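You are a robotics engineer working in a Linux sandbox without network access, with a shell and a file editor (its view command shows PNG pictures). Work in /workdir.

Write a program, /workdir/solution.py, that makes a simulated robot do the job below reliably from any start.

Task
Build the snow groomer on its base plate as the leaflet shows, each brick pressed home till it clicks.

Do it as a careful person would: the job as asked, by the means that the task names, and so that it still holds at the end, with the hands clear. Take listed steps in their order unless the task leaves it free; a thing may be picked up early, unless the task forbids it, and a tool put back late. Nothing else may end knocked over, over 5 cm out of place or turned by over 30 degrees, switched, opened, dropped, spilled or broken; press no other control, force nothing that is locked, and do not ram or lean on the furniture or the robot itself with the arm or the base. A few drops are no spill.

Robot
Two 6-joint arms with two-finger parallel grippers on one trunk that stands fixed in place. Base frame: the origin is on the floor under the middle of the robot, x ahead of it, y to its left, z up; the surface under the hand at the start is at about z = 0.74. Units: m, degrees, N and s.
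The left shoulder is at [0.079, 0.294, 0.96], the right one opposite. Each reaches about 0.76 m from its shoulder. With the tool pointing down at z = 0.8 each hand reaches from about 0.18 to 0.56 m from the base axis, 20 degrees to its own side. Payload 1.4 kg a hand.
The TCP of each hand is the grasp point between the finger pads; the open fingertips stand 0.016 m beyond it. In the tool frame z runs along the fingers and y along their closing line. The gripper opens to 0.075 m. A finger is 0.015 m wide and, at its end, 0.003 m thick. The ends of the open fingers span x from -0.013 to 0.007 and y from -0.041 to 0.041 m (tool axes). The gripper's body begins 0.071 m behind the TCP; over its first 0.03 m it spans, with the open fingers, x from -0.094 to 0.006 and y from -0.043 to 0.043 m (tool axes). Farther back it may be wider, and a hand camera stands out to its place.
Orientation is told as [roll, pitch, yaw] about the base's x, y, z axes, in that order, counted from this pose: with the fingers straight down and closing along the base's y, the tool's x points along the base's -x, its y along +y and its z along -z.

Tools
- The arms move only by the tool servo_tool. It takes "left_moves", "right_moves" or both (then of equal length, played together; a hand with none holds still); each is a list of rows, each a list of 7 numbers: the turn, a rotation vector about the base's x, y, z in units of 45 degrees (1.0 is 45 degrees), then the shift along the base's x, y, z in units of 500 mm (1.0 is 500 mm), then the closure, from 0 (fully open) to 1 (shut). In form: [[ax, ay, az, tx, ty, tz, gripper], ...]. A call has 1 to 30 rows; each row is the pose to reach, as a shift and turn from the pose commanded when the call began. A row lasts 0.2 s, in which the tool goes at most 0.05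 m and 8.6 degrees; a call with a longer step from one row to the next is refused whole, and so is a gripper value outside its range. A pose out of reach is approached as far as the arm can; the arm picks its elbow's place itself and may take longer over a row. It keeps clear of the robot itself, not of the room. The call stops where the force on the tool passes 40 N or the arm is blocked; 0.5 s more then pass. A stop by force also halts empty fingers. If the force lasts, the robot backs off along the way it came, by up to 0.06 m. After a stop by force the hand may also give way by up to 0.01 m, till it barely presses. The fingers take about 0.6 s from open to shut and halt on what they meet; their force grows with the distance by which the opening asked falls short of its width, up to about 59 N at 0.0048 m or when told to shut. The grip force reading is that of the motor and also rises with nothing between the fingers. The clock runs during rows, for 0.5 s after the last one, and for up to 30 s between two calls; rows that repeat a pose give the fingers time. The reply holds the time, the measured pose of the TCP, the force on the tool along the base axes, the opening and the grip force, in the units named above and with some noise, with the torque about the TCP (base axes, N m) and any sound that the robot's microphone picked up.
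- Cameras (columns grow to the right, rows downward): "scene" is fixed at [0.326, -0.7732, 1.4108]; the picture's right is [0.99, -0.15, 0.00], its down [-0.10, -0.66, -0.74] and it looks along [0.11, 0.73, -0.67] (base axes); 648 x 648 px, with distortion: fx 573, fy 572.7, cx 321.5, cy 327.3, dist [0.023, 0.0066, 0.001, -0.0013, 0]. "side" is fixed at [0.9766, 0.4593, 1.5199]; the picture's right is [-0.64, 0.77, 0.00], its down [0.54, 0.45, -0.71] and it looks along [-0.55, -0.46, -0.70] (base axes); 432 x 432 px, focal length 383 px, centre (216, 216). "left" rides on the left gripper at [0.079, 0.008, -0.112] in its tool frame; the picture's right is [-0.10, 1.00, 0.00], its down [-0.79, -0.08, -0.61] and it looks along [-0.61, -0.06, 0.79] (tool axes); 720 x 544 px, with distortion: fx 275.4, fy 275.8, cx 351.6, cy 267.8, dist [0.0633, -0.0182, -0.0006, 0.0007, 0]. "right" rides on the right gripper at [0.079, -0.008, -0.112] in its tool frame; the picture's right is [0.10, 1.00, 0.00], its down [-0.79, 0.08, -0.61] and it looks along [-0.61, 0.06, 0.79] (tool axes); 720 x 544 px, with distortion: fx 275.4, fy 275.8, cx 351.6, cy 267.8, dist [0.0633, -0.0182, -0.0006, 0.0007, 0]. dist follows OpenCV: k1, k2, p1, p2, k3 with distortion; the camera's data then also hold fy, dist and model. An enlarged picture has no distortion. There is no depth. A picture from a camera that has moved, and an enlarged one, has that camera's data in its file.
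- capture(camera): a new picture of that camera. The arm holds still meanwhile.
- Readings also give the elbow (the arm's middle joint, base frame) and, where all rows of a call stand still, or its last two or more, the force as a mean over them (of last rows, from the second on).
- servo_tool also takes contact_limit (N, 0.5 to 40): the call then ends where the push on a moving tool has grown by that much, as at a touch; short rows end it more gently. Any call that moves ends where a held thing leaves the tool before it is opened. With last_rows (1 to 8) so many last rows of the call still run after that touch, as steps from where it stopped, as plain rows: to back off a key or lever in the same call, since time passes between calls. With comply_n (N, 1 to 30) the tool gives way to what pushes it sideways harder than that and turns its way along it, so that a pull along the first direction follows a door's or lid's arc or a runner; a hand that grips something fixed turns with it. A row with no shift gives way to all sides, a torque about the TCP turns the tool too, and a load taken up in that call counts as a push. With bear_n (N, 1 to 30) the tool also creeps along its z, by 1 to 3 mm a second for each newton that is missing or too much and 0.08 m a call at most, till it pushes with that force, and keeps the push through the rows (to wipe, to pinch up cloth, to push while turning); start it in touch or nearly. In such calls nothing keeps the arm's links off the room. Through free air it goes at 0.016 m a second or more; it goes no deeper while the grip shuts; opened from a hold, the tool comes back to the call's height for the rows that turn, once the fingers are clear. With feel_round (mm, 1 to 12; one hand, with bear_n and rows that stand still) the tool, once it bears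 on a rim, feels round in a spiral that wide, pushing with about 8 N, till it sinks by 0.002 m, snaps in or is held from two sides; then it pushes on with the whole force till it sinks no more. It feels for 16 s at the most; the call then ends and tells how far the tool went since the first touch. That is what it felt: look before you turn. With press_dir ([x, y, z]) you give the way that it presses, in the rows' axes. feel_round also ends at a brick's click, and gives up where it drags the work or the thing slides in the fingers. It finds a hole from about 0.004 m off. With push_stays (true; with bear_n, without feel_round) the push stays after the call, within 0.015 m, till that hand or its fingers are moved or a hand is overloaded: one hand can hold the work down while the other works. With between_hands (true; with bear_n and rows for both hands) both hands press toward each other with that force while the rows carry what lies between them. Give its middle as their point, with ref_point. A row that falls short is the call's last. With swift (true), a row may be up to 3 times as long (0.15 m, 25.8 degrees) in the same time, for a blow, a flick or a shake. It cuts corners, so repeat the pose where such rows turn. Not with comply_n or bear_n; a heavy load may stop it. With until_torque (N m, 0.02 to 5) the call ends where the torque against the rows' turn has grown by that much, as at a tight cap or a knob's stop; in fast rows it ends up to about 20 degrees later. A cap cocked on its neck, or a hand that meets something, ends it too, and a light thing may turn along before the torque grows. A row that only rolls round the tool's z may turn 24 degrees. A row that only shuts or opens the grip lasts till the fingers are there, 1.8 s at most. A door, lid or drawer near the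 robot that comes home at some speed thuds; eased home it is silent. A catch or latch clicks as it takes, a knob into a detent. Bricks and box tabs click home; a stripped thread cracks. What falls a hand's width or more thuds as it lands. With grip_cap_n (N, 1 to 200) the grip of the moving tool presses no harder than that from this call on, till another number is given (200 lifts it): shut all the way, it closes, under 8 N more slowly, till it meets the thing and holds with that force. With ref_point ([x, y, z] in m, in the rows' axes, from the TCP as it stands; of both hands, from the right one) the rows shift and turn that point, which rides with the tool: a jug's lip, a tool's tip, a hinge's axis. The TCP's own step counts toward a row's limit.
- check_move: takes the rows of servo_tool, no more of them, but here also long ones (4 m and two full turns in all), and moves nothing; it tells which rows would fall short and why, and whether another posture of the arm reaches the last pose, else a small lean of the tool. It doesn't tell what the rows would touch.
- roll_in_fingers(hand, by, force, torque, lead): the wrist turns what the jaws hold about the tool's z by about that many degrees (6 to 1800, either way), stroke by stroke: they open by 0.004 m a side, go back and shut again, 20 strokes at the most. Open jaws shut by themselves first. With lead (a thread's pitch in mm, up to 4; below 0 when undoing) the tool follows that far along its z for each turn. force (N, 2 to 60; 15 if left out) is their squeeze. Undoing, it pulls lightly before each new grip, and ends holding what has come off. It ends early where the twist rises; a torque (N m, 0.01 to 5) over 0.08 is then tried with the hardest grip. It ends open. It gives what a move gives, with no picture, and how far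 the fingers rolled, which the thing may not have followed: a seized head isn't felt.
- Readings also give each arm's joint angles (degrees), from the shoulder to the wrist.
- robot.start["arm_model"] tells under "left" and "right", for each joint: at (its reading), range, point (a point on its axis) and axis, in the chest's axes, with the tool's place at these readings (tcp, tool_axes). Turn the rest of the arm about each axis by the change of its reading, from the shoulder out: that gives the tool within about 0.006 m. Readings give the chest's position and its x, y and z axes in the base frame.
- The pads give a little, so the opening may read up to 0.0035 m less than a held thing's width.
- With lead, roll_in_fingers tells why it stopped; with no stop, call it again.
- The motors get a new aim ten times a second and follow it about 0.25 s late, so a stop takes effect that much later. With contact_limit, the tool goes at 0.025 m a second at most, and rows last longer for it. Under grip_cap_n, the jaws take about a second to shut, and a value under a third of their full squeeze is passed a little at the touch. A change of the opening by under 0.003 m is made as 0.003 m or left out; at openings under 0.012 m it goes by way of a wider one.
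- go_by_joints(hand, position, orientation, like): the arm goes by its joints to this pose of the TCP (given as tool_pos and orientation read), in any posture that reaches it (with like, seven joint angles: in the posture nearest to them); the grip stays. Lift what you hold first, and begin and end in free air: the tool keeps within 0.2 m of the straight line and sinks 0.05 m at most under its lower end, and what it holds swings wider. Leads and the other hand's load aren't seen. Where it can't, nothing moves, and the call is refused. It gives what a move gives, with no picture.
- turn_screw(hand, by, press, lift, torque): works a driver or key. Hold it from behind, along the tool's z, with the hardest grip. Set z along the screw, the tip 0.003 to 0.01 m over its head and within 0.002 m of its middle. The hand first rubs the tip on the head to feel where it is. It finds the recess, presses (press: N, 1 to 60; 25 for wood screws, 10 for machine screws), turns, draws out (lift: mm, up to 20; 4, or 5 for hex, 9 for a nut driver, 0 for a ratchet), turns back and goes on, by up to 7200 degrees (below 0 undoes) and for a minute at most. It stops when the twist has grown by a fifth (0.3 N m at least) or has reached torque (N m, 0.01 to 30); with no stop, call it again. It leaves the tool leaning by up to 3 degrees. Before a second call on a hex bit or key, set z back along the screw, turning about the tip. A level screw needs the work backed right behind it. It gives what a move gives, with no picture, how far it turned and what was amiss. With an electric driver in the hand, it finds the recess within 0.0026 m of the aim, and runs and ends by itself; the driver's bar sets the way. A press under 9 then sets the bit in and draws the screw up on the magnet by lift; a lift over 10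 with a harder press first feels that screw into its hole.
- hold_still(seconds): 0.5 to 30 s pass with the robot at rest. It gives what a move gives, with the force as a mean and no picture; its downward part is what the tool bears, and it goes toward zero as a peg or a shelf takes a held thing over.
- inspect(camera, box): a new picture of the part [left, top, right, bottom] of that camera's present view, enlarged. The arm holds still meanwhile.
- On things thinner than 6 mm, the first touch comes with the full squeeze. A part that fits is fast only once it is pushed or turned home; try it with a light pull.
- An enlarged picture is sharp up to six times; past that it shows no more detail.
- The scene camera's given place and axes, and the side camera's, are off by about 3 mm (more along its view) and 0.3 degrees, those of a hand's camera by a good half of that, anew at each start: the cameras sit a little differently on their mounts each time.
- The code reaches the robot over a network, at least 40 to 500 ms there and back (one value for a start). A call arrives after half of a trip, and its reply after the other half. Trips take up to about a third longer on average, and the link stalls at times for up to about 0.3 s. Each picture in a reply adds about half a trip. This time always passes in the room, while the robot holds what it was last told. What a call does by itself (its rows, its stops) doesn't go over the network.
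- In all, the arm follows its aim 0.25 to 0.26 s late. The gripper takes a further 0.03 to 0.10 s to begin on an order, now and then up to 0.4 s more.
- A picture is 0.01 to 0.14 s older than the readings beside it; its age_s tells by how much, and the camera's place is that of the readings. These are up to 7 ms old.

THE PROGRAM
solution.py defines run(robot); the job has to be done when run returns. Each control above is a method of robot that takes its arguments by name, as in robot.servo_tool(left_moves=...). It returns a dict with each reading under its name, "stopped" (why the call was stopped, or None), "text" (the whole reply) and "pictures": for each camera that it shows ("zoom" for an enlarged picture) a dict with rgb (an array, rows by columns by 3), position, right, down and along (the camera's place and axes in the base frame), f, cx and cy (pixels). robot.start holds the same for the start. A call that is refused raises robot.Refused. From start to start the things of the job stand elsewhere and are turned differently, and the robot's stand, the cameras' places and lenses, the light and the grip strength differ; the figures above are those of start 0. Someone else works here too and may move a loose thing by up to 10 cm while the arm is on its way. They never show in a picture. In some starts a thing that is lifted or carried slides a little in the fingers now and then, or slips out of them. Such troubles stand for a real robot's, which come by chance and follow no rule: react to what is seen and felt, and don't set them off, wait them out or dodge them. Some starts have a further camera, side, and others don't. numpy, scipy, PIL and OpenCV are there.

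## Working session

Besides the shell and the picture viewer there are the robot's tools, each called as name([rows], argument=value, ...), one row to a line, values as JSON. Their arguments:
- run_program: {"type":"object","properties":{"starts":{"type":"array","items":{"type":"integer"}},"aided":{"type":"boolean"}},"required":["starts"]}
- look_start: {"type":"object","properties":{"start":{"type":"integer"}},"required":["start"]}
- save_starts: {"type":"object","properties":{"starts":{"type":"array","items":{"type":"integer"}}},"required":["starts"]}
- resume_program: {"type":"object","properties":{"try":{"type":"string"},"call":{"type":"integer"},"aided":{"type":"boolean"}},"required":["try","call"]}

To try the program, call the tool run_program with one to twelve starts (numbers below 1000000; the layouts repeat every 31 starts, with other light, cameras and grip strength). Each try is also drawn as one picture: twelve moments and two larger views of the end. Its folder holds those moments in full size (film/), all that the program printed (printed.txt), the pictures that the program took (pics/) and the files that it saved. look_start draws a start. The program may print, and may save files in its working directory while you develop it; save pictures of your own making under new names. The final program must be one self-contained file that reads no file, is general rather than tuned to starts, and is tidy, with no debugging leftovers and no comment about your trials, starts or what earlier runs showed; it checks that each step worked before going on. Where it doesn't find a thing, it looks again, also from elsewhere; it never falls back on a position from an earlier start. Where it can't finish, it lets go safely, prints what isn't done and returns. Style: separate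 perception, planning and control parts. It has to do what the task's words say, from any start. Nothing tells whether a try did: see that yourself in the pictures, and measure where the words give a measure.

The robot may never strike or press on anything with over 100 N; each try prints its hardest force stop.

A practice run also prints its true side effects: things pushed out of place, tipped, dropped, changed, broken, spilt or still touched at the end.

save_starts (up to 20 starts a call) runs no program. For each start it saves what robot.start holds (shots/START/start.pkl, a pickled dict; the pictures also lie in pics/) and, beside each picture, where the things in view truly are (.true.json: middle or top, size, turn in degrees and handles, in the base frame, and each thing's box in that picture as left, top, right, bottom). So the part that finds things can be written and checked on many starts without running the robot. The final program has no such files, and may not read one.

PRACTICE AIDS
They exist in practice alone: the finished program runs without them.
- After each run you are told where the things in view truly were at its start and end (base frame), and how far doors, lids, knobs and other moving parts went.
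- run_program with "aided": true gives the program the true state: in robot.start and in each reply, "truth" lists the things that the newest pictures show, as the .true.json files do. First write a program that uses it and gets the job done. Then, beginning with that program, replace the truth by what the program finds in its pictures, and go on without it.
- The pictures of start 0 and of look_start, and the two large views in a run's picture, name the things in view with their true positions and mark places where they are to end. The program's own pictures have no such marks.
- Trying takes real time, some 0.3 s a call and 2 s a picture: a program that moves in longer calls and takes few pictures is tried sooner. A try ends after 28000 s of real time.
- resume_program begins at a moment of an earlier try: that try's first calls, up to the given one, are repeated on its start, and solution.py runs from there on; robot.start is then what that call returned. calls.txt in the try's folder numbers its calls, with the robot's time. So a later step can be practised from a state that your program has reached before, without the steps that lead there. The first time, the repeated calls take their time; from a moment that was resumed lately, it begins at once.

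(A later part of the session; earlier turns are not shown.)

```bash
cd /workdir; cat src/d_survey.py
```

```text
# ======================================================================================
# Perception: finding things by their colour against the mat
# ======================================================================================

WORK_AREA = np.array([[0.15, -0.85], [0.95, 0.85]])     # least and greatest x and y that are looked at


def in_work_area(points):
    return ((points[..., :2] > WORK_AREA[0]) & (points[..., :2] < WORK_AREA[1])).all(-1)


def silhouette(view, points, grow=0):
    mask = np.zeros(view.valid.shape, np.uint8)
    if (apply(inv(view.pose), points)[:, 2] > 0.02).all():
        hull = cv2.convexHull(np.round(view.project(points)).astype(np.int32))
        cv2.fillConvexPoly(mask, hull, 1)
        if grow:
            cv2.polylines(mask, [hull], True, 1, 2 * int(np.ceil(grow)))
    return mask > 0


def morph(mask, operation, size):
    kernel = cv2.getStructuringElement(cv2.MORPH_ELLIPSE, (int(size) | 1,) * 2)
    return cv2.morphologyEx(mask.astype(np.uint8), operation, kernel) > 0


def regions(mask):
    """The connected parts of a mask, largest first."""
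    count, labels, stats, _ = cv2.connectedComponentsWithStats(mask.astype(np.uint8))
    return [labels == i for i in sorted(range(1, count), key=lambda i: -stats[i, 4])[:60] if stats[i, 4] >= 8]


def pixels_of(mask):
    return np.argwhere(mask)[:, ::-1].astype(float)


class Colours:
    """Sorts the pixels of a view by their tint, measured against the green of the mat."""

    def __init__(self, view, table, like=None):
        red, green, blue = np.moveaxis(view.log, 2, 0)
        tint, self.level = np.dstack([red - green, blue - green]), view.log.mean(2)
        grid = np.stack(np.meshgrid(*map(np.arange, view.size)), -1).astype(float)
        self.ground = view.onto_level(grid, table)
        self.open = (view.valid > 0) & in_work_area(self.ground) & ~view.hand_mask
        green = self.open & (tint[..., 0] < -0.03) & (abs(tint[..., 1] + 0.33) < 0.2) & (self.level > 3.8)
        if green.sum() > 5000:
            self.mat_tint, self.mat_level = np.median(tint[green], axis=0), np.median(self.level[green])
        else:
            self.mat_tint, self.mat_level = (like.mat_tint, like.mat_level) if like else ((-0.14, -0.29), 4.8)
        a, b = np.moveaxis(tint - self.mat_tint, 2, 0)
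        self.mat = self.open & (np.hypot(a, 0.8 * b) < 0.1) & (self.level > self.mat_level - 0.9)
        rest = self.open & ~self.mat
        self.kinds = {"blue": rest & (b - a > 0.27) & (a < 0.04), "red": rest & (a > 0.42) & (b > -0.2 * a),
                      "warm": rest & (a > 0.15) & (b < -0.2 * a - 0.1)}
        self.kinds["plain"] = rest & ~np.any(list(self.kinds.values()), axis=0)

    def within_mat(self):
        """The pixels inside the mat's outline; the table's rim beyond it is as warm as a yellow brick."""
        pieces = regions(morph(self.mat, cv2.MORPH_OPEN, 5))
        mask = np.zeros(self.mat.shape, np.uint8)
        if pieces:
            large = np.any([piece for piece in pieces if piece.sum() > 0.1 * pieces[0].sum()], axis=0)
            cv2.fillConvexPoly(mask, cv2.convexHull(pixels_of(large).astype(np.int32)), 1)
        return mask > 0


def fit_outline(view, shape, pose, mask):
    """Moves the pose till the shape's silhouette has the extent of the mask in all directions."""
    angles = np.arange(32) * np.pi / 16
    ways = np.array([np.cos(angles), np.sin(angles)])
    extent = (pixels_of(mask) @ ways).max(0) - 0.6      # blur spreads a patch
    per_mm = view.scale(pose[:3, 3]) / 1000

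    def misfit(x):
        drawn = (view.project(apply(pose @ twist(x), shape.outline)) @ ways).max(0)
        return np.r_[(drawn - extent) / per_mm, x / view.leeway]

    return pose @ twist(least_squares(misfit, np.zeros(6), x_scale=view.leeway, loss="cauchy", f_scale=2.5).x)


def miscoloured(view, colours, parts, pose):
    """The area, in studs, of blue that shows outside the model with this pose and of mat that shows inside it."""
    mask = covered(view, [(shape, pose @ place) for shape, place in parts], 0)
    wrong = morph(np.where(mask, colours.mat, colours.kinds["blue"]), cv2.MORPH_OPEN, 3)
    return wrong.sum() / (PITCH * view.scale(pose[:3, 3])) ** 2


def fit_model(view, parts, guesses, others=(), span=0.006):
    """The pose and score of the plate with what is built on it; the studs repeat, so their neighbours are tried."""
    colours = Colours(view, guesses[0][2, 3]) if span > 0.004 else None

    def weighed(pose):
        edges = Edges(view, parts, pose, others)
        evidence = ((edges.agreement(pose) - 0.3) * (1 + edges.on_body)).sum() if len(edges) else -np.inf
        return evidence - (60 * miscoloured(view, colours, parts, pose) if colours else 0), pose

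    poses = [search(view, parts, pose, [span, span, 0, 0, 0, 4 * span], FREE, others, step=0.002, tries=2)[0] for pose in guesses]
    fits = [weighed(pose) for pose in poses + [refine([view], parts, pose, FREE, others) for pose in guesses]]
    evidence, best = max(fits, key=lambda fit: fit[0])
    for _ in range(3 if colours else 0):
        fits = [weighed(refine([view], parts, best @ frame((u * PITCH, v * PITCH, 0)), FREE, others))
                for u, v in itertools.product((-1, 0, 1), repeat=2) if u or v]
        more, other = max(fits, key=lambda fit: fit[0])
        if more < evidence + 50:
            break
        evidence, best = more, other
    return best, match(view, parts, best, others)


def plate_guesses(view, colours, table, bridge):
    """Poses of the plate that the blue patches of a view suggest; gaps of `bridge` pixels don't part a patch."""
    blue = morph(colours.kinds["blue"], cv2.MORPH_OPEN, 3)
    for patch in regions(morph(blue, cv2.MORPH_CLOSE, bridge))[:4]:
        ground = view.onto_level(pixels_of(patch), table + THIN)
        centre, sides, angle = cv2.minAreaRect(ground[:, :2].astype(np.float32))
        if 0.13 < max(sides) < 0.29 and 0.08 < min(sides) < 0.2:
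            guess = upright(*centre, table, np.radians(angle + 90 * (sides[0] < sides[1])))
            yield fit_outline(view, BASE_PLATE, guess, patch)


def find_plate(camera, wide, world):
    """The pose of the plate that a wide view shows and the enlarged view that it was fitted in, or None."""
    colours, bridge = Colours(wide, world.table), 25 if world.built else 7
    for guess in plate_guesses(wide, colours, world.table, bridge):
        view = camera.look(apply(guess, BASE_PLATE.corners * 1.25), 160)
        close = plate_guesses(view, Colours(view, world.table, colours), world.table, bridge * view.f[0] / wide.f[0])
        guess = next(close, guess)
        ends = guess @ BASE_PLATE.turns
        if not world.built:
            ends = [min(ends, key=lambda end: 0 if world.plate is None else gap(end, world.plate)[1])]
        pose, score = max((fit_model(view, world.model(), [end]) for end in ends), key=lambda fit: fit[1])
        if score > 0.6:
            return pose, view


KINDS = {"red": "red", "yellow": "warm", "orange": "warm", "black": "plain", "grey": "plain", "white": "plain"}
SHADES = {"black": -1.33, "grey": -0.23, "white": 0.31}       # log brightness against the mat's


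@dataclass(eq=False)
class Find:
    """A brick seen in a view; `shade` tells black, grey and white ones of one shape apart."""
    shape: Shape
    pose: np.ndarray
    score: float
    shade: float


def covered(view, things, grow):
    """The pixels on which these things, given as (shape, pose), show."""
    mask = np.zeros(view.valid.shape, bool)
    for shape, pose in things:
        mask |= silhouette(view, apply(pose, shape.outline), grow * view.scale(pose[:3, 3]))
    return mask


def patches(view, colours, known, grow):
    """The patches on the mat that the known things don't account for, as (kind of colour, mask)."""
    taken, found = covered(view, known, grow), []
    calm = colours.mat | taken | view.hand_mask
    for kind in ("red", "warm", "plain"):
        for patch in regions(morph(colours.kinds[kind] & colours.within_mat & ~taken, cv2.MORPH_OPEN, 3)):
            ground = colours.ground[patch]
            per_mm = view.scale(ground.mean(0)) / 1000
            ring = morph(patch, cv2.MORPH_DILATE, 9 + 8 * per_mm) & ~morph(patch, cv2.MORPH_DILATE, 5)
            thick = cv2.distanceTransform(patch.astype(np.uint8), cv2.DIST_L2, 3).max() + 0.5
            if (80 < patch.sum() / per_mm ** 2 < 16000 and thick / per_mm > 3.5 and np.ptp(ground, axis=0).max() < 0.3
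                    and colours.mat[ring].mean() > 0.25 and calm[ring].mean() > 0.4):
                found.append((kind, patch))
    return found


def shade_of(view, colours, shape, pose):
    """How bright the brick is against the mat round it. A face may glare, so the darker parts count more."""
    body = silhouette(view, apply(pose, shape.corners * 0.92))
    ring = silhouette(view, apply(pose, shape.outline), 0.02 * view.scale(pose[:3, 3])) & colours.mat
    ground = np.percentile(colours.level[ring], 70) if ring.any() else colours.mat_level
    return np.percentile(colours.level[body], (10, 75)) @ (0.6, 0.4) - ground if body.any() else 0.0


def shades_in(view, bricks, table):
    """The shades of those bricks that a wide view shows whole, by brick."""
    colours, shades = Colours(view, table), {}
    for brick in bricks:
        pixels = view.project(apply(brick.pose, brick.shape.corners))
        if view.inside(pixels, 8).all() and view.at(colours.open, pixels).all():
            pose, score = search(view, alone(brick.shape), brick.pose, [0.014, 0.014, 0, 0, 0, 0], NEARBY, step=0.002, tries=2)
            if score > 0.35 and not is_gone(view, colours, brick.shape, pose):
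                shades[brick] = shade_of(view, colours, brick.shape, pose)
    return shades


def weigh(view, colours, patch, shape, pose, score):
    """The find that a fitted pose amounts to; it has to cover the patch and no bare mat."""
    mask = silhouette(view, apply(pose, shape.corners)) & colours.open
    score += 0.3 * (mask[patch].mean() - 1) - 0.8 * colours.mat[mask].mean() if mask.any() else -1
    return Find(shape, pose, score, shade_of(view, colours, shape, pose))


def fits_on_table(view, colours, patch, shape, table, others, fallen):
    """Finds for a patch of a brick that stands on the table or, if it may have fallen, lies there on any side."""
    ground = view.onto_level(pixels_of(patch), table + BRICK / 2)
    span = np.clip(np.linalg.norm(ground - ground.mean(0), axis=1).max() - shape.radius, 0.008, 0.03)
    tries = [(np.eye(4), 0, span, 0 if len(shape.studs) == 1 else shape.period / 2, 4)]
    tries += [(rest, yaw, 0.008, np.pi / 6, 1) for rest in shape.falls * fallen for yaw in np.arange(6) * np.pi / 3]
    for rest, yaw, span, whirl, count in tries:
        middle = view.onto_level(pixels_of(patch).mean(0), table + apply(rest, UP * shape.height / 2)[2])
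        pose, score = search(view, [(shape, rest)], upright(*middle[:2], table, yaw), [span, span, 0, 0, 0, whirl],
                             ON_TABLE, others, step=0.002, tries=count)
        yield weigh(view, colours, patch, shape, pose @ rest, score)


def like_silhouette(view, patch, shape, table):
    """Poses, of any attitude and a little over the table, in which the shape has the outline of a patch; best first."""
    ways = outward(np.arange(24) * np.pi / 12)[:, :2]
    extent = (pixels_of(patch) @ ways.T).max(0)
    middle, poses = shape.corners.mean(0), np.tile(np.eye(4), (12000, 1, 1))
    poses[:, :3, :3] = Rotation.random(len(poses), 0).as_matrix()
    hull = shape.outline[ConvexHull(shape.outline).vertices]
    points = carried(poses, hull[::1 + len(hull) // 32] - middle)
    pixel, height = np.tile(pixels_of(patch).mean(0), (len(poses), 1)), np.full((len(poses), 1), table + 0.025)
    for _ in range(3):
        centre = view.onto_level(pixel, height)
        drawn = ((view.project(points + centre[:, None]) - pixel[:, None]) @ ways.T).max(1)
        misfit = extent - pixel @ ways.T - drawn
        pixel = pixel + misfit @ ways / 12
        nearer = misfit.mean(1, keepdims=True) / drawn.mean(1, keepdims=True)
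        height = np.clip(height + nearer * (view.eye[2] - height), table - points[..., 2:].min(1), table + 0.08)
    poses[:, :3, 3] = centre - poses[:, :3, :3] @ middle
    return poses[np.argsort(np.log1p((misfit / (0.002 * view.scale(centre[0]))) ** 2).sum(1))]


def fits_anyhow(view, colours, patch, shape, table, others):
    """Finds for a patch of a brick that may be lying or leaning in any way."""
    poses = like_silhouette(view, patch, shape, table)
    for _ in range(30):
        pose, score = search(view, alone(shape), poses[0], [0.002] * 3 + [0] * 3, ANYHOW, others, step=0.002, tries=1)
        yield weigh(view, colours, patch, shape, pose, score)
        twins = poses[0] @ shape.turns
        poses = poses[np.einsum("nij,mij->nm", poses[:, :3, :3], twins[:, :3, :3]).max(1) < 1 + 2 * np.cos(0.3)]


def build_of(shape):
    return (KINDS[shape.colour], shape.form, shape.height, *shape.half)


def alike(a, b):
    """Whether two shapes differ in nothing but their shade."""
    return build_of(a) == build_of(b)


def is_gone(view, colours, shape, pose):
    """Whether a view shows bare mat where the brick should be."""
    mask = silhouette(view, apply(pose, shape.corners))
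    return mask.sum() > 20 and colours.mat[mask].mean() > 0.8


def find_bricks(camera, wide, colours, world, wanted):
    """The missing bricks that show in a wide view at places that are `wanted`; each is looked at closely."""
    shapes = world.missing()
    spots = [wide.onto_level(pixels_of(patch), world.table + BRICK / 2)
             for kind, patch in patches(wide, colours, world.things(), 0.009)
             if any(KINDS[shape.colour] == kind for shape in shapes) and wide.inside(pixels_of(patch), 2).all()]
    spots = sorted((spot for spot in spots if wanted(spot.mean(0))), key=lambda spot: np.linalg.norm(spot[0] - wide.eye))
    finds = []
    while spots:
        view = camera.look(spots[0], wide.scale(spots[0][0]) * 0.33)
        shown = [spot is spots[0] or view.inside(view.project(spot), 12).all() for spot in spots]
        middles = np.array([spot.mean(0) for spot, seen in zip(spots, shown) if seen])
        spots = [spot for spot, seen in zip(spots, shown) if not seen]
        close, tried = Colours(view, world.table, colours), np.zeros(view.valid.shape, bool)
        for _ in range(3):
            known = world.things() + [(find.shape, find.pose) for find in finds]
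            for kind, patch in patches(view, close, known, 0.004):
                middle = view.onto_level(pixels_of(patch).mean(0), world.table + BRICK / 2)
                if tried[patch].mean() < 0.9 and np.linalg.norm(middles - middle, axis=1).min() < 0.05:
                    fitting = {build_of(shape): shape for shape in shapes if KINDS[shape.colour] == kind}.values()
                    fits = [fits_on_table(view, close, patch, shape, world.table, known, world.disturbed) for shape in fitting]
                    find = max(itertools.chain(*fits), key=lambda find: find.score, default=None)
                    if find and find.score > 0.5:
                        finds.append(find)
                    else:
                        tried |= patch
    return finds


NEARBY = np.array([0.01, 0.01, 0.004, 0.015, 0.015, 0.2])
FALLEN = np.array([0.01, 0.01, 0.002, 0.1, 0.1, 0.2])
ANYHOW = np.array([0.005, 0.005, 0.005, 0.2, 0.2, 0.2])
SEATED = np.array([0.0003, 0.0003, 0.0003, 0.003, 0.003, 0.003])
IN_FINGERS = np.array([0.002, 0.002, 0.002, 0.02, 0.02, 0.02])
BETWEEN_PADS = np.array([0.002, 0.002, 0.002, 0.0005, 0.002, 0.0005])
SLIDING = np.array([0.003, 0.001, 0.003, 0.02, 0.06, 0.02])       # how far a brick may well be off in the fingers


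def fit_near(view, shape, pose, span, others):
    """The pose and score of a brick that is thought to lie within `span` of this pose."""
    rest = shape.settled(pose[:3, :3])
    whirl = 0 if len(shape.studs) == 1 and tilt_of(pose) < 0.3 else min(0.2, 15 * span)
    pose, score = search(view, [(shape, rest)], pose @ inv(rest), [span, span, 0, 0, 0, whirl], NEARBY, others)
    return pose @ rest, score


def shows_through(view, shape, pose, others):
    """How well the edges show that a brick with this pose would hide."""
    edges = Edges(view, others, np.eye(4))
    behind = behind_planes(shape.planes, apply(inv(pose), edges.points), apply(inv(pose), view.eye))
    return edges.agreement(np.eye(4), 1.5)[behind].sum() / max(behind.sum(), 12)


def elsewhere(view, shape, pose, others):
    """Where a brick is if a view plainly shows that it doesn't have this pose; if it is gone, this pose; else None."""
    there = match(view, alone(shape), refine([view], alone(shape), pose, SEATED, others), others)
    better, score = search(view, alone(shape), pose, [0.006, 0.006, 0.004, 0, 0, 0.1], NEARBY, others, step=0.002)
    if shows_through(view, shape, pose, others) > max(there + 0.2, 0.3) or max(there, score) < 0.15:
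        return pose
    plausible = (better - pose)[2, 3] > -0.002 and np.linalg.norm((better - pose)[:2, 3]) > 0.001
    return better if plausible and score > max(there + 0.15, 0.45) else None


def fit_held(view, shape, held, sure):
    """The pose in the tool's frame and the score of a brick in the fingers; `sure` is the score that it last had.

    It is sought close by first. Between the pads it can only slide, and swing about their closing line."""
    middle = view.tool @ frame(apply(held, UP * shape.height / 2))
    parts = [(shape, inv(middle) @ view.tool @ held)]
    edges, fits = Edges(view, parts, middle), [(0, 0, middle)]
    for spans, step in (([0.003, 0.001, 0.003, 0, 0, 0], 0.0004), ([0.01, 0.001, 0.01, 0, 0.35, 0], 0.001)):
        if len(edges) < 10 or max(fit[1] for fit in fits) > sure - 0.05:
            break
        grid = pose_grid(middle, spans, [step] * 3 + [step / 0.02] * 3)
        for index in np.argsort(-edges.score(grid, 0.5 * step * view.scale(middle[:3, 3]), most=200))[:12:3]:
            pose = refine([view], parts, grid[index], BETWEEN_PADS, reaches=(6, 4, 3, 2))
            for pose in (pose, refine([view], parts, pose, IN_FINGERS, reaches=(3, 2, 1.5, 1.5))):
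                score, moved = match(view, parts, pose), untwist(inv(middle) @ pose)
                fits.append((score - 0.03 * np.linalg.norm(moved / SLIDING), score, pose))
    _, score, pose = max(fits, key=lambda fit: fit[0])
    return inv(view.tool) @ pose @ parts[0][1], score


def sits_as_before(view, shape, held):
    """Whether the edges of a brick in the fingers still show where they did."""
    pose = view.tool @ held
    edges = Edges(view, alone(shape), pose)
    fitted = refine([view], alone(shape), pose, IN_FINGERS)
    if len(edges) < 10 or edges.score(fitted) < 0.45:
        return False
    moved = edges.slopes(pose) @ untwist(inv(pose) @ fitted)
    return np.sqrt(np.mean(moved ** 2)) < max(1.0, 0.0002 * view.scale(pose[:3, 3]))


def find_strays(view, shape, last, world):
    """Where a brick that fell from this pose seems to be, best first: upright right below it, or anyhow farther off."""
    things, colours, kind, finds = world.things(), Colours(view, world.table), KINDS[shape.colour], []
    for drop in np.arange(0, last[2, 3] - world.table + 0.003, 0.005) if tilt_of(last) < 0.3 else ():
        pose, score = search(view, alone(shape), raised(last, -drop), [0.024, 0.024, 0, 0, 0, 0.3], FALLEN, things, step=0.002)
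        mask = silhouette(view, apply(pose, shape.corners))
        if score > 0.5 and colours.kinds[kind][mask].mean() > 0.5:
            finds.append(Find(shape, pose, score - 0.8 * colours.mat[mask].mean(), 0))
    taken = covered(view, [thing for thing in things if KINDS.get(thing[0].colour) == kind], 0.003)
    unknown = colours.kinds[kind] & ~taken & (world.mat.depth(colours.ground) > 0)
    for patch in regions(morph(unknown, cv2.MORPH_OPEN, 0.005 * view.scale(last[:3, 3])))[:3]:
        finds += fits_on_table(view, colours, patch, shape, world.table, things, True)
        finds += fits_anyhow(view, colours, patch, shape, world.table, things)
    return sorted((find for find in finds if find.score > 0.5), key=lambda find: -find.score)
```

```bash
cd /workdir; cat src/g_grasps.py
```

```text
# ======================================================================================
# Planning: how to hold a brick
# ======================================================================================

TILTS = (-30, -20, -10, 0, 10, 20, 30, 35, 40, 45, 50, 55)
PAD = box_points((-0.0075, 0, TIP - 0.03), (0.007, 0, TIP), 0.001)
STUD_PAIR = PITCH + 2 * STUD_RADIUS
RELAY = 3.0     # the cost of setting a brick down and taking it up again


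@dataclass(eq=False)
class Grasp:
    pose: np.ndarray            # the tool in the brick's frame once the fingers are shut
    approach: np.ndarray        # the same before they shut; a brick that is taken askew turns in them
    width: float
    opening: float
    cost: float
    pressing: float             # the further cost of pressing the brick home with it
    touch: bool                 # the fingertips are set down on a face before they shut

    @property
    def bearing(self):
        return tuple(np.round(self.approach[:3, :3], 2).flat)

    @property
    def release(self):
        return min(self.opening, self.width + 0.006)


def finger_pose(tilt, low, top):
    """The tool with its lowest corner at `low` and the part of its pads below `top` centred on the origin."""
    rotation = tool_rotation(0, np.radians(tilt))
    pad = PAD @ rotation.T
    z = low - pad[:, 2].min()
    return frame((-pad[pad[:, 2] + z <= top, 0].mean(), 0, z), rotation)


def make_grasp(heading, place, tilt, low, top, width, spare, cost, pressing, touch, skew=0):
    centre, fingers = upright(0, 0, 0, heading) @ frame((*place, 0)), finger_pose(tilt, low, top)
    opening = min(OPEN, width / np.cos(skew) + 0.02 * abs(np.tan(skew)) + spare)
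    pressing += 0.5 * (tilt / 10) ** 2 + 3 * (abs(tilt) > 20) if abs(tilt) <= 30 else np.inf
    return Grasp(centre @ fingers, centre @ upright(0, 0, 0, skew) @ fingers, width, opening,
                 cost + (tilt / 40) ** 2, pressing, touch)


def far_grasps(shape, heading, length, width, top):
    """Grasps for a brick at the end of the arm's reach: by its near end, or askew."""
    cost, least = 0.5 * (width > 0.05) + (top < shape.height), 0.003 if top > LIP else 0.0015
    tall = top > LIP and (shape.form != "slope" or np.cos(heading) > 0.5)
    for tilt, low in [(45, least), (50, least), (53, least)] + ([(56, 0.009)] if tall else []):
        tips = apply(finger_pose(tilt, low, top), PAD)
        ahead = tips[tips[:, 2] <= top, 0].max()
        end = 0.006 if shape.form == "round" else 0.012 - length / 2
        yield make_grasp(heading, (end - ahead, 0), tilt, low, top, width, 0.02, cost + 1.2, np.inf, False)
        for skew in np.radians([-30, -15, 15, 30]) if width < 0.05 and shape.form != "round" else ():
            along = min(0, end + width / 2 * abs(np.tan(skew)) + 0.003 - ahead)
            yield make_grasp(heading, (along, 0), tilt, low, top, width, 0.014, cost + 2 + 4 * abs(skew), np.inf, False, skew)


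def side_grasps(shape):
    for heading in np.arange(0, 2 * np.pi - 0.01, np.pi / (6 if shape.form == "round" else 2)):
        lengthwise = abs(np.cos(heading)) > 0.5
        length, width = 2 * (shape.half if lengthwise else shape.half[::-1])
        top = LIP if shape.form == "slope" and not lengthwise else shape.height
        if width > OPEN - 0.008:
            continue
        ends = [0] + [side * (length / 2 - 0.012) for side in (-1, 1) if length > 0.05]
        for tilt, low, along, spare in itertools.product(TILTS, (0.004, 0.0085) if top > LIP else (0.0015,), ends, (0.02, 0.01)):
            cost = 0.4 * (spare < 0.015) + 0.5 * (width > 0.05) + 0.2 * (low > 0.005) + 20 * abs(along) + (top < shape.height)
            pressing = np.inf if along or top < shape.height else 0
            yield make_grasp(heading, (along, 0), tilt, low, top, width, spare, cost, pressing, False)
        yield from far_grasps(shape, heading, length, width, top)


def stud_grasps(shape):
    """Grasps across two rows of studs: upright fingers span two studs of each row, tilted ones take one."""
    for heading in np.arange(4) * np.pi / 2:
        studs = np.round(apply(upright(0, 0, 0, -heading), shape.studs)[:, :2], 4)
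        columns, rows = np.unique(studs[:, 0]), np.unique(studs[:, 1])
        for tilt in TILTS:
            stops = columns if abs(tilt) > 10 else (columns[1:] + columns[:-1]) / 2
            for place in itertools.product(stops, (rows[1:] + rows[:-1]) / 2):
                off = np.linalg.norm(place)
                if shape is BASE_PLATE or off < 0.02:
                    yield make_grasp(heading, place, tilt, shape.height, shape.height + STUD_HEIGHT, STUD_PAIR, 0.004,
                                     1.5 + 10 * off + 2 * (len(rows) > 2), 0 if off < 0.001 else np.inf, True)


def pinches(shape):
    """Grasps by the nearest stud alone, which reach farthest of all."""
    for heading, tilt in itertools.product(np.radians(np.arange(0, 360, 15)), (53, 56.5, 59.5)):
        stud = min(apply(upright(0, 0, 0, -heading), shape.studs)[:, :2], key=lambda stud: stud[0])
        yield make_grasp(heading, stud, tilt, shape.height, shape.height + STUD_HEIGHT, 2 * STUD_RADIUS, 0.0045, 8, np.inf, True)


def rakes(shape, way):
    """Ways to set the shut fingertips on a stud of a brick that lies off in that direction, given in its frame.

    The hand reaches farthest when it is rolled on its side. A stud near the brick's edge would let it tip over."""
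    studs = sorted(shape.studs + UP * STUD_HEIGHT, key=lambda stud: stud @ way)
    stud = next((stud for stud in studs if (abs(stud - PITCH * way)[:2] < shape.half).all()), studs[-1])
    for swing, tilt, roll in itertools.product((-20, -10, 0, 10, 20), (54, 57, 60, 63), (-90, -70, 70, 90)):
        rotation = tool_rotation(np.arctan2(way[1], way[0]) + np.radians(swing), np.radians(tilt)) @ turn(UP * np.radians(roll))
        pose = frame(stud - fingertip(frame(rotation=rotation)), rotation)
        yield Grasp(pose, pose, 0, 0, 4 * RELAY + (tilt / 40) ** 2, np.inf, True)


def fingertip(tool):
    """The middle of the lowest part of the shut fingers."""
    tips = apply(tool, PAD)
    return tips[tips[:, 2] < tips[:, 2].min() + 0.002].mean(0)


def clears_table(pose, grasp):
    """Whether the hand stays over the table on which a brick with this pose rests at z = 0."""
    tool = pose @ grasp.approach
    return apply(tool, HAND)[:, 2].min() > 0.008 and apply(tool, hand_points(grasp.width, grasp.opening))[:, 2].min() > 0.001


def closing_lines(brick):
    """The level lines along which fingers can close on a toppled brick, as (way, middle, width) in its frame."""
    shape, up = brick.shape, brick.pose[2, :3]
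    x, y, z = turn(UP * np.arctan2(up[1], up[0]) * (shape.form == "round")).T
    tall = shape.height + STUD_HEIGHT
    lines = [(x, UP * (0.7 * LIP if shape.form == "slope" else shape.height / 2), 2 * shape.half[0]),
             (y, UP * shape.height / 2, 2 * shape.half[1]), (z, shape.studs.mean(0) * [1, 1, 0] + UP * tall / 2, tall)]
    return [(way, middle, width) for way, middle, width in lines if abs(way @ up) < 0.35 and width < OPEN - 0.008]


def toppled_grasps(brick, way, middle, width):
    """The grasps along one closing line of a toppled brick; the fingertips go as far as its middle or beyond."""
    rest, grasps = brick.rest, []
    across = rest[:3, :3] @ way
    for side, tilt, beyond, spare in itertools.product((-1, 1), (-40, -35, -27, -15, 0, 15, 30, 45, 50, 53, 60),
                                                       (0.004, 0.001, -0.002), (0.018, 0.009)):
        rotation = tool_rotation(np.arctan2(across[1], across[0]) + side * np.pi / 2, np.radians(tilt))
        pose = inv(rest) @ frame(apply(rest, middle) + rotation[:, 2] * (beyond - TIP), rotation)
        cost = 0.4 * (spare < 0.015) + 200 * (0.004 - beyond) + (tilt / 40) ** 2 + abs(way[2])
        grasps.append(Grasp(pose, pose, width, min(width + spare, OPEN), cost, np.inf, False))
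    return [grasp for grasp in grasps if clears_table(rest, grasp)]


def turnings(brick, way, only_way):
    """The rests, each with a cost, from which a brick that is turned round a closing line falls upright or stays on a side.

    A brick that is too long to be taken by its ends has to be stood on one first."""
    for angle in np.radians([40, 55, 70, 80, 90, 100, 110]):
        for rest in (brick.shape.settled(brick.pose[:3, :3] @ turn(way * side * angle)) for side in (-1, 1)):
            corners, weight = apply(rest, brick.shape.corners), apply(rest, 1.25 * brick.shape.corners.mean(0))
            overhang = (weight - corners[corners[:, 2].argmin()])[:2] @ unit(rest[:2, 2])
            further = only_way and abs(way[2]) > 0.5 or tilt_of(brick.pose) > 2.0
            if tilt_of(rest) < 0.1 or tilt_of(rest) < 1.4 and overhang < -0.0015:
                yield rest, 4 * tilt_of(rest)
            elif further and 1.5 < tilt_of(rest) < 1.8 and brick.shape.height > THIN:
                yield rest, 2 * RELAY + 4 * abs(tilt_of(rest) - np.pi / 2) + 100 * weight[2]


@functools.lru_cache(None)
def grasps_of(shape):
    found = [] if shape is BASE_PLATE else [*side_grasps(shape), *pinches(shape)]
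    found += stud_grasps(shape) if shape in (BASE_PLATE, RED_2X6, RED_PLATE) else ()
    return [grasp for grasp in found if clears_table(np.eye(4), grasp)]


@functools.lru_cache(None)
def pokes_at(seat):
    """Ways to press on a built brick, in the plate's frame, with a fingertip on each of two studs.

    Fingers that are as far apart as the studs can't wedge between them, nor upright ones in a lone stud's bore."""
    studs, top = seat.shape.studs[:, :2], seat.shape.height + STUD_HEIGHT
    pairs = [(a, b) for a, b in itertools.permutations(studs, 2) if np.linalg.norm(a - b) < 1.1 * PITCH]
    pokes, opening = [], (PITCH - FINGER[0, 3]) * bool(pairs)
    for a, b in pairs or [(way, -way) for way in outward(np.arange(4) * np.pi / 2)[:, :2]]:
        spot = seat.pose @ upright(*(a + b) / 2, 0, np.arctan2(*(b - a)[::-1]) + np.pi / 2)
        for tilt in (-10, 0, 10, 20, 30) if pairs else (-10, 0, 10):
            pose = spot @ finger_pose(tilt, top, top + 0.002)
            pokes.append(Grasp(pose, pose, opening, opening, (tilt / 20) ** 2, 0, True))
    return pokes


def reach_margin(arm, poses):
    """How far these poses, and those a little over them, are from the ends of the arm's reach."""
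    return np.minimum(arm.margin(poses), arm.margin(raised(poses, 0.04)))


def reach_cost(arm, poses):
    margin = reach_margin(arm, poses)
    return np.where(margin > 3.5, (np.maximum(18 - margin, 0) / 8) ** 2, np.inf)


def spare_room(blocks, pose, grasp, opening):
    """For each thing, how much more room it leaves the hand than that needs; the need grows away from the tips."""
    points = hand_points(grasp.width, opening)
    need = 0.001 + 0.05 * (TIP - points[:, 2:])
    room = blocks.room(apply(raised(pose, 0.0015 * grasp.touch), points)) - need
    return room.min(0).reshape(-1, 2).min(1)


def crowding(spare):
    return float(((0.01 - spare.clip(0, 0.01)) / 0.01).max(initial=0) ** 2) * 2


@functools.lru_cache(None)
def built_before(seat):
    return Blocks(alone(BASE_PLATE) + [(s.shape, s.pose) for s in LEAFLET[:LEAFLET.index(seat)]])


@functools.lru_cache(None)
def seat_grasps(seat):
    """The grasps that can press a brick home at this seat, as (grasp, the brick's place on the plate, cost)."""
    found = []
    for grasp in grasps_of(seat.shape):
        for place in seat.pose @ seat.shape.turns if np.isfinite(grasp.pressing) else ():
            spare = spare_room(built_before(seat), place @ grasp.pose, grasp, grasp.release).min()
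            if spare > 0:
                found.append((grasp, place, grasp.pressing + 0.7 * (1 - min(spare / 0.002, 1))))
    return found


def one_per_bearing(options, bearing, cost):
    """The cheapest of the options for each bearing, cheapest first."""
    best = {}
    for option in sorted(options, key=cost):
        best.setdefault(bearing(option), option)
    return list(best.values())


# ======================================================================================
# Planning: what to do next
# ======================================================================================

@dataclass(eq=False)
class Hold:
    """A way to take a thing; the bricks in `blockers` have to be moved first."""
    cost: float
    arm: ArmModel
    grasp: Grasp
    blockers: list = field(default_factory=list)


@dataclass
class Step:
    """Take the brick to the goal: a pose on the table or, with a seat, on the plate. With no brick, drag the plate."""
    cost: float
    hold: Hold
    brick: Brick
    goal: np.ndarray
    seat: Seat = None


def cheapest(steps):
    return min(filter(None, steps), key=lambda step: step.cost, default=None)


def plate_path(start, goal, count):
    """Poses from the start to one goal or to each of a stack of them."""
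    goal = np.asarray(goal)[..., None, :, :]
    share = np.linspace(0, 1, count)
    yaw = yaw_of(start) + share * wrap(np.arctan2(goal[..., 1, 0], goal[..., 0, 0]) - yaw_of(start))
    return level_poses(start[:3, 3] + share[:, None] * (goal - start)[..., :3, 3], yaw)


def level_poses(positions, yaws):
    positions, yaws = np.broadcast_arrays(positions, np.asarray(yaws)[..., None])
    poses = np.zeros(positions.shape[:-1] + (4, 4))
    poses[..., 0, 0] = poses[..., 1, 1] = np.cos(yaws[..., 0])
    poses[..., 1, 0], poses[..., 0, 1] = np.sin(yaws[..., 0]), -np.sin(yaws[..., 0])
    poses[..., :3, 3], poses[..., 2, 2], poses[..., 3, 3] = positions, 1, 1
    return poses


class Planner:
    """Chooses the next step: bring the plate within reach, clear a brick away, bring one nearer or build it in."""

    YAWS = np.radians(np.arange(0, 360, 15))

    def __init__(self, arms, world):
        self.arms, self.world = arms, world
        self.site = None        # where the plate is to be dragged
        self.arrived = False    # it has been there
        self.shunned = {}       # further costs of bearings that failed, by (arm, shape, bearing)
        self.bad_spots = NO_POINTS    # where a brick couldn't be set down

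    def shun(self, step):
        key = (step.hold.arm, step.brick and step.brick.shape, step.hold.grasp.bearing)
        self.shunned[key] = self.shunned.get(key, 0) + 1.0

    def next_step(self):
        """The next step, or None if there is no way on."""
        step = None
        if self.site is not None and (self.at_site() or not self.arrived):
            step = self.step_for_site()
        if step is None:
            self.site, self.arrived = self.choose_site(), False
            step = None if self.site is None else self.step_for_site()
        return step

    def at_site(self):
        return (gap(self.site, self.world.plate) < (0.015, 0.15)).all()

    def step_for_site(self):
        world = self.world
        for brick in world.loose:
            if brick.astray:
                return self.unblocked(self.clear(brick))
        if not self.at_site():
< truncated lines 309-311 >
...     seat = world.to_build()[0]
        steps = [self.fetch(brick, seat) for brick in world.loose if brick.shape is seat.shape]
        return self.unblocked(cheapest(steps))

    def spots(self, step):
        axes = [np.arange(low, high, step) for low, high in WORK_AREA.T]
        return np.stack(np.meshgrid(*axes, [self.world.table], indexing="ij"), -1).reshape(-1, 3)

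    def distance(self, points):
        """From the nearest arm's base."""
        return np.min([np.linalg.norm(points[..., :2] - arm.base, axis=-1) for arm in self.arms], axis=0)

    # ---- the plate

    def building_cost(self, plates):
        total = np.zeros(len(plates))
        for seat in self.world.to_build():
            alive, best = np.flatnonzero(np.isfinite(total)), np.full(len(plates), np.inf)
            options = [option for option in seat_grasps(seat) if np.allclose(option[1], seat.pose)]
            for grasp, place, cost in one_per_bearing(options, lambda o: o[0].bearing, lambda o: o[0].cost + o[2]):
                for arm in self.arms:
                    near = alive[(np.linalg.norm(plates[alive, :2, 3] - arm.base, axis=1) < 0.62)
                                 & (best[alive] > grasp.cost + cost)]
                    best[near] = np.minimum(best[near], grasp.cost + cost + reach_cost(arm, plates[near] @ place @ grasp.pose))
            total += best
        return total

    def in_the_way(self, sites):
        """For each site, which loose bricks the plate would come too near on its way there."""
        paths, found = plate_path(self.world.plate, sites, 7), []
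        for brick in self.world.loose:
            points = apply(brick.pose, brick.shape.corners[::1 + 3 * (brick.shape.form == "round")])
            local = (np.r_[points, [points.mean(0)]] - paths[..., None, :3, 3]) @ paths[..., :3, :3]
            apart = np.linalg.norm((abs(local[..., :2]) - BASE_PLATE.half).clip(0), axis=-1).min(-1)
            found.append(apart.min(-1) < np.minimum(0.02, apart[..., 0] - 0.003))
        return np.array(found, bool).reshape(-1, len(sites)).T

    def choose_site(self):
        """The pose of the plate that weighs easy building best against the work of getting it there."""
        plate, spots = self.world.plate, self.spots(0.02)
        spots = spots[(np.linalg.norm(spots - plate[:3, 3], axis=1) < 0.35) & (self.distance(spots) < 0.56)
                      & (self.world.mat.depth(spots) > BASE_PLATE.half[1])]
        sites = level_poses(spots[:, None], self.YAWS).reshape(-1, 4, 4)
        sites = sites[abs(wrap(np.arctan2(sites[:, 1, 0], sites[:, 0, 0]) - yaw_of(plate))) < np.radians(95)]
        depth = self.world.mat.depth(carried(plate_path(plate, sites, 7), footing(BASE_PLATE)[::8])).min(-1)
        sites = np.r_[[plate], sites[(depth[:, -1] > 0.012) & (depth.min(1) >= np.minimum(0.01, depth[:, 0] - 0.004))]]
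        swing = np.linalg.norm((sites - plate)[:, :3, 0], axis=1)
        cost = 10 * np.linalg.norm((sites - plate)[:, :3, 3], axis=1) + swing + 0.6 * RELAY * self.in_the_way(sites).sum(1)
        cost[1:] += RELAY
        ends = [np.eye(4)] + [upright(0, 0, 0, np.pi)] * (not self.world.built)
        costs = np.array([cost + self.building_cost(sites @ end) for end in ends])
        end, index = np.unravel_index(costs.argmin(), costs.shape)
        self.world.plate = plate @ ends[end]
        return sites[index] @ ends[end] if np.isfinite(costs.min()) else None

    def swept(self):
        """Points that the plate will pass over."""
        points = box_points((*-BASE_PLATE.half, 0), (*BASE_PLATE.half, 0), 0.025)
        return carried(plate_path(self.world.plate, self.site, 7), points).reshape(-1, 3)

    def toward_site(self):
        world = self.world
        bricks = list(itertools.compress(world.loose, self.in_the_way(self.site[None])[0]))
        if bricks:
            return self.unblocked(cheapest(map(self.clear, bricks)))
        path, grasps, options = plate_path(world.plate, self.site, 9), grasps_of(BASE_PLATE), []
        for arm in self.arms:
            costs = np.maximum.accumulate(reach_cost(arm, path @ np.array([g.pose for g in grasps])[:, None]), axis=1)
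            for grasp, cost in zip(grasps, costs):
                last = np.isfinite(cost).sum() - 1
                if last > 1:
                    options.append((cost[last] + grasp.cost + 3 * (len(path) - 1 - last)
                                    + self.shunned.get((arm, None, grasp.bearing), 0), arm, grasp, last))
        built, loose = Blocks(world.model()[1:]), Blocks(world.bricks())
        for cost, arm, grasp, last in sorted(options, key=lambda option: option[0]):
            if spare_room(built, grasp.pose, grasp, grasp.opening).min(initial=1) > 0.003 and all(
                    spare_room(loose, pose @ grasp.pose, grasp, grasp.opening).min(initial=1) > 0.003 for pose in path[:last + 1]):
                return Step(cost, Hold(cost, arm, grasp), None, path[last])

    # ---- the bricks

    def obstacles(self, brick):
        """Blocks for all other things, and a function that turns the room among them into a cost and blockers."""
        blocks, others = Blocks(self.world.things(brick)), [b for b in self.world.loose if b is not brick]
        fixed = len(self.world.model())

        def judge(pose, grasp, opening, among=slice(None)):
            spare = spare_room(blocks, pose, grasp, opening)
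            blockers = list(itertools.compress(others, spare[fixed:] < 0.001))
            if spare[:fixed][among].min(initial=1) < 0:
                return np.inf, []
            return crowding(np.r_[spare[:fixed][among], spare[fixed:]]) + 1.5 * RELAY * len(blockers), blockers

        return blocks, judge

    def holds(self, brick, grasps):
        judge, found = self.obstacles(brick)[1], []
        poses = brick.pose @ np.array([grasp.approach for grasp in grasps])
        for arm in self.arms:
            for grasp, pose, cost in zip(grasps, poses, reach_cost(arm, poses)):
                if np.isfinite(cost):
                    more, blockers = judge(pose, grasp, grasp.opening)
                    cost += more + grasp.cost + self.shunned.get((arm, brick.shape, grasp.bearing), 0)
                    found += [Hold(cost, arm, grasp, blockers)] * bool(np.isfinite(cost))
        return found

    def seatings(self, seat):
        """The ways to press a brick home with the plate at its site: (cost, place) by (arm, grasp)."""
        options, found = seat_grasps(seat), {}
        poses = self.site @ np.array([place @ grasp.pose for grasp, place, _ in options])
        for arm in self.arms:
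            for (grasp, place, cost), more in zip(options, reach_cost(arm, poses)):
                if cost + more < found.get((arm, grasp), [np.inf])[0]:
                    found[arm, grasp] = cost + more, place
        return found

    def fetch(self, brick, seat):
        """The brick's next step on its way to the seat."""
        holds, seatings, steps = self.holds(brick, grasps_of(brick.shape)), self.seatings(seat), []
        judge = self.obstacles(brick)[1]
        for hold in holds:
            if (hold.arm, hold.grasp) in seatings:
                cost, place = seatings[hold.arm, hold.grasp]
                more, blockers = judge(self.site @ place @ hold.grasp.pose, hold.grasp, hold.grasp.release, slice(0))
                both = Hold(hold.cost, hold.arm, hold.grasp, hold.blockers + blockers)
                steps.append(Step(hold.cost + cost + more, both, brick, place, seat))
        if min([step.cost for step in steps], default=np.inf) > RELAY:
            steps.append(self.relay(brick, holds, seatings, NO_POINTS, brick.rest, 1.0))
        return cheapest(steps) if holds else self.rake(brick)

    def rake(self, brick):
        """A step that draws a brick that no grasp reaches toward the nearer arm."""
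        way = unit(np.r_[min((brick.pose[:2, 3] - arm.base for arm in self.arms), key=np.linalg.norm), 0])
        grasps = [grasp for grasp in rakes(brick.shape, way @ brick.pose[:3, :3]) if clears_table(np.eye(4), grasp)]
        judge, goal, steps = self.obstacles(brick)[1], shifted(brick.pose, -0.045 * way), []
        for hold in self.holds(brick, grasps):
            more, blockers = judge(goal @ hold.grasp.pose, hold.grasp, 0)
            if np.isfinite(more):
                steps.append(Step(hold.cost + more, replace(hold, blockers=hold.blockers + blockers), brick, goal))
        return cheapest(steps)

    def later(self, brick):
        """The ways to press the brick home when its turn comes."""
        return self.seatings(next(seat for seat in self.world.to_build() if seat.shape is brick.shape))

    def clear(self, brick, keep_out=NO_POINTS):
        """A step that takes the brick off the plate's way and the given points, to where it is handy later."""
        if brick.toppled:
            return self.right(brick, keep_out)
        return self.relay(brick, self.holds(brick, grasps_of(brick.shape)), self.later(brick), keep_out, brick.rest, 0.3)

    def right(self, brick, keep_out):
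        """A step that turns a toppled brick toward upright, or else lays it where that can be done."""
        lines, later, steps, holds, turners = closing_lines(brick), self.later(brick), [], [], {}
        for line in lines:
            grasps = toppled_grasps(brick, *line)
            along = self.holds(brick, grasps) if grasps else []
            holds += along
            for rest, cost in turnings(brick, line[0], len(lines) == 1):
                able = [grasp for grasp in grasps if clears_table(rest, grasp)]
                turners.update({(arm, grasp): (0, None) for arm in self.arms for grasp in able})
                able = [replace(hold, cost=hold.cost + cost) for hold in along if hold.grasp in able]
                steps.append(self.relay(brick, able, later, keep_out, rest, 0.3))
        step = cheapest(steps)
        if step and not step.hold.blockers:
            return step
        nearer = self.relay(brick, holds, turners, keep_out, brick.rest, 1.0)
        return nearer if nearer and not (step and nearer.hold.blockers) else step

    def unblocked(self, step, keep_out=NO_POINTS, depth=3):
        """The step itself, or one that moves a brick that is in its way."""
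        if not step or not step.hold.blockers:
            return step
        grasp, poses = step.hold.grasp, [step.brick.pose] + ([self.site @ step.goal] if step.seat else [])
        points = np.vstack([apply(pose @ grasp.approach, hand_points(grasp.width, grasp.opening)) for pose in poses])
        keep_out = np.r_[keep_out, points[points[:, 2] < self.world.table + 0.045]]
        steps = [self.clear(brick, keep_out) for brick in step.hold.blockers] if depth else []
        return self.unblocked(cheapest(steps), keep_out, depth - 1)

    def free_spots(self, brick, blocks, keep_out):
        """Spots on the mat with room for the brick, and what their crowding costs."""
        spots = self.spots(0.02)
        spots = spots[(self.world.mat.depth(spots) > brick.shape.radius + 0.012) & (self.distance(spots) < 0.6)]
        taken = np.r_[keep_out, self.bad_spots, self.swept()]
        apart = np.minimum(blocks.beside(spots).min(1),
                           np.linalg.norm(spots[:, None, :2] - taken[:, :2], axis=2).min(1) - 0.015) - brick.shape.radius
        free = apart > 0.012
        return spots[free], 2 * (1 - np.minimum(apart[free] / 0.045, 1)) ** 2

    def relay(self, brick, holds, seatings, keep_out, rest, haste):
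        """The best step that sets the brick down elsewhere in that rest; `haste` weighs how handy it then lies."""
        blocks, judge = self.obstacles(brick)
        spots, crowded = self.free_spots(brick, blocks, keep_out)
        poses = level_poses(spots[:, None], self.YAWS).reshape(-1, 4, 4) @ rest
        finals = one_per_bearing(seatings, lambda key: (key[0], key[1].bearing), lambda key: seatings[key][0] + key[1].cost)
        if not (len(poses) and finals and holds):
            return None
        onward = 2.5 * RELAY + 40 * np.maximum(np.linalg.norm(poses[:, :2, 3] - finals[0][0].base, axis=1) - 0.42, 0)
        after = np.full(len(poses), -1)
        for index, (arm, grasp) in enumerate(finals[:40]):
            least = seatings[arm, grasp][0] + grasp.cost + self.shunned.get((arm, brick.shape, grasp.bearing), 0)
            near = np.flatnonzero((np.linalg.norm(poses[:, :2, 3] - arm.base, axis=1) < 0.62) & (onward > least))
            cost = least + reach_cost(arm, poses[near] @ grasp.pose)
            after[near[cost < onward[near]]] = index
            onward[near] = np.minimum(onward[near], cost)
        base = RELAY + haste * onward + np.repeat(crowded, len(self.YAWS)) + 2 * np.linalg.norm((poses - brick.pose)[:, :2, 3], axis=1)
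        best = None
        for hold in one_per_bearing(holds, lambda h: (h.arm, h.grasp.bearing), lambda h: h.cost)[:30]:
            near = np.flatnonzero((np.linalg.norm(poses[:, :2, 3] - hold.arm.base, axis=1) < 0.62)
                                  & (base + hold.cost < (best.cost if best else np.inf)))
            costs = base[near] + hold.cost + reach_cost(hold.arm, poses[near] @ hold.grasp.pose)
            for cost, index in sorted(zip(costs, near))[:40]:
                if cost >= (best.cost if best else np.inf):
                    break
                more, blockers = judge(poses[index] @ hold.grasp.pose, hold.grasp, hold.grasp.opening)
                if after[index] >= 0:
                    grasp = finals[after[index]][1]
                    more += haste * judge(poses[index] @ grasp.pose, grasp, grasp.opening)[0]
                if not blockers and cost + more < (best.cost if best else np.inf):
                    best = Step(cost + more, hold, brick, poses[index])
        return best

    def set_aside(self, brick, hold):
        """A step that sets down the brick that is in a hand."""
        if self.site is None:
            self.site = self.choose_site()
        return None if self.site is None else self.relay(brick, [hold], self.later(brick), NO_POINTS, brick.rest, 0.3)

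    def tamps(self, seat):
        """The best ways to press on a built brick near its middle and toward each of its sides."""
        blocks, plate = Blocks(self.world.things(seat)), self.world.plate
        free = [poke for poke in pokes_at(seat) if spare_room(blocks, plate @ poke.pose, poke, poke.opening).min() > 0]
        holds = [Hold(poke.cost + reach_cost(arm, plate @ poke.pose), arm, poke) for poke in free for arm in self.arms]
        holds, found = [hold for hold in holds if np.isfinite(hold.cost)], []
        for spot in apply(seat.pose, np.c_[[[0, 0], [1, 0], [-1, 0], [0, 1], [0, -1]] * seat.shape.half, [0] * 5]):
            best = min(holds, default=None,
                       key=lambda hold: hold.cost + 300 * np.linalg.norm(apply(hold.grasp.pose, [0, 0, TIP])[:2] - spot[:2]))
            found += [best] * (best is not None and best not in found)
        return found
```

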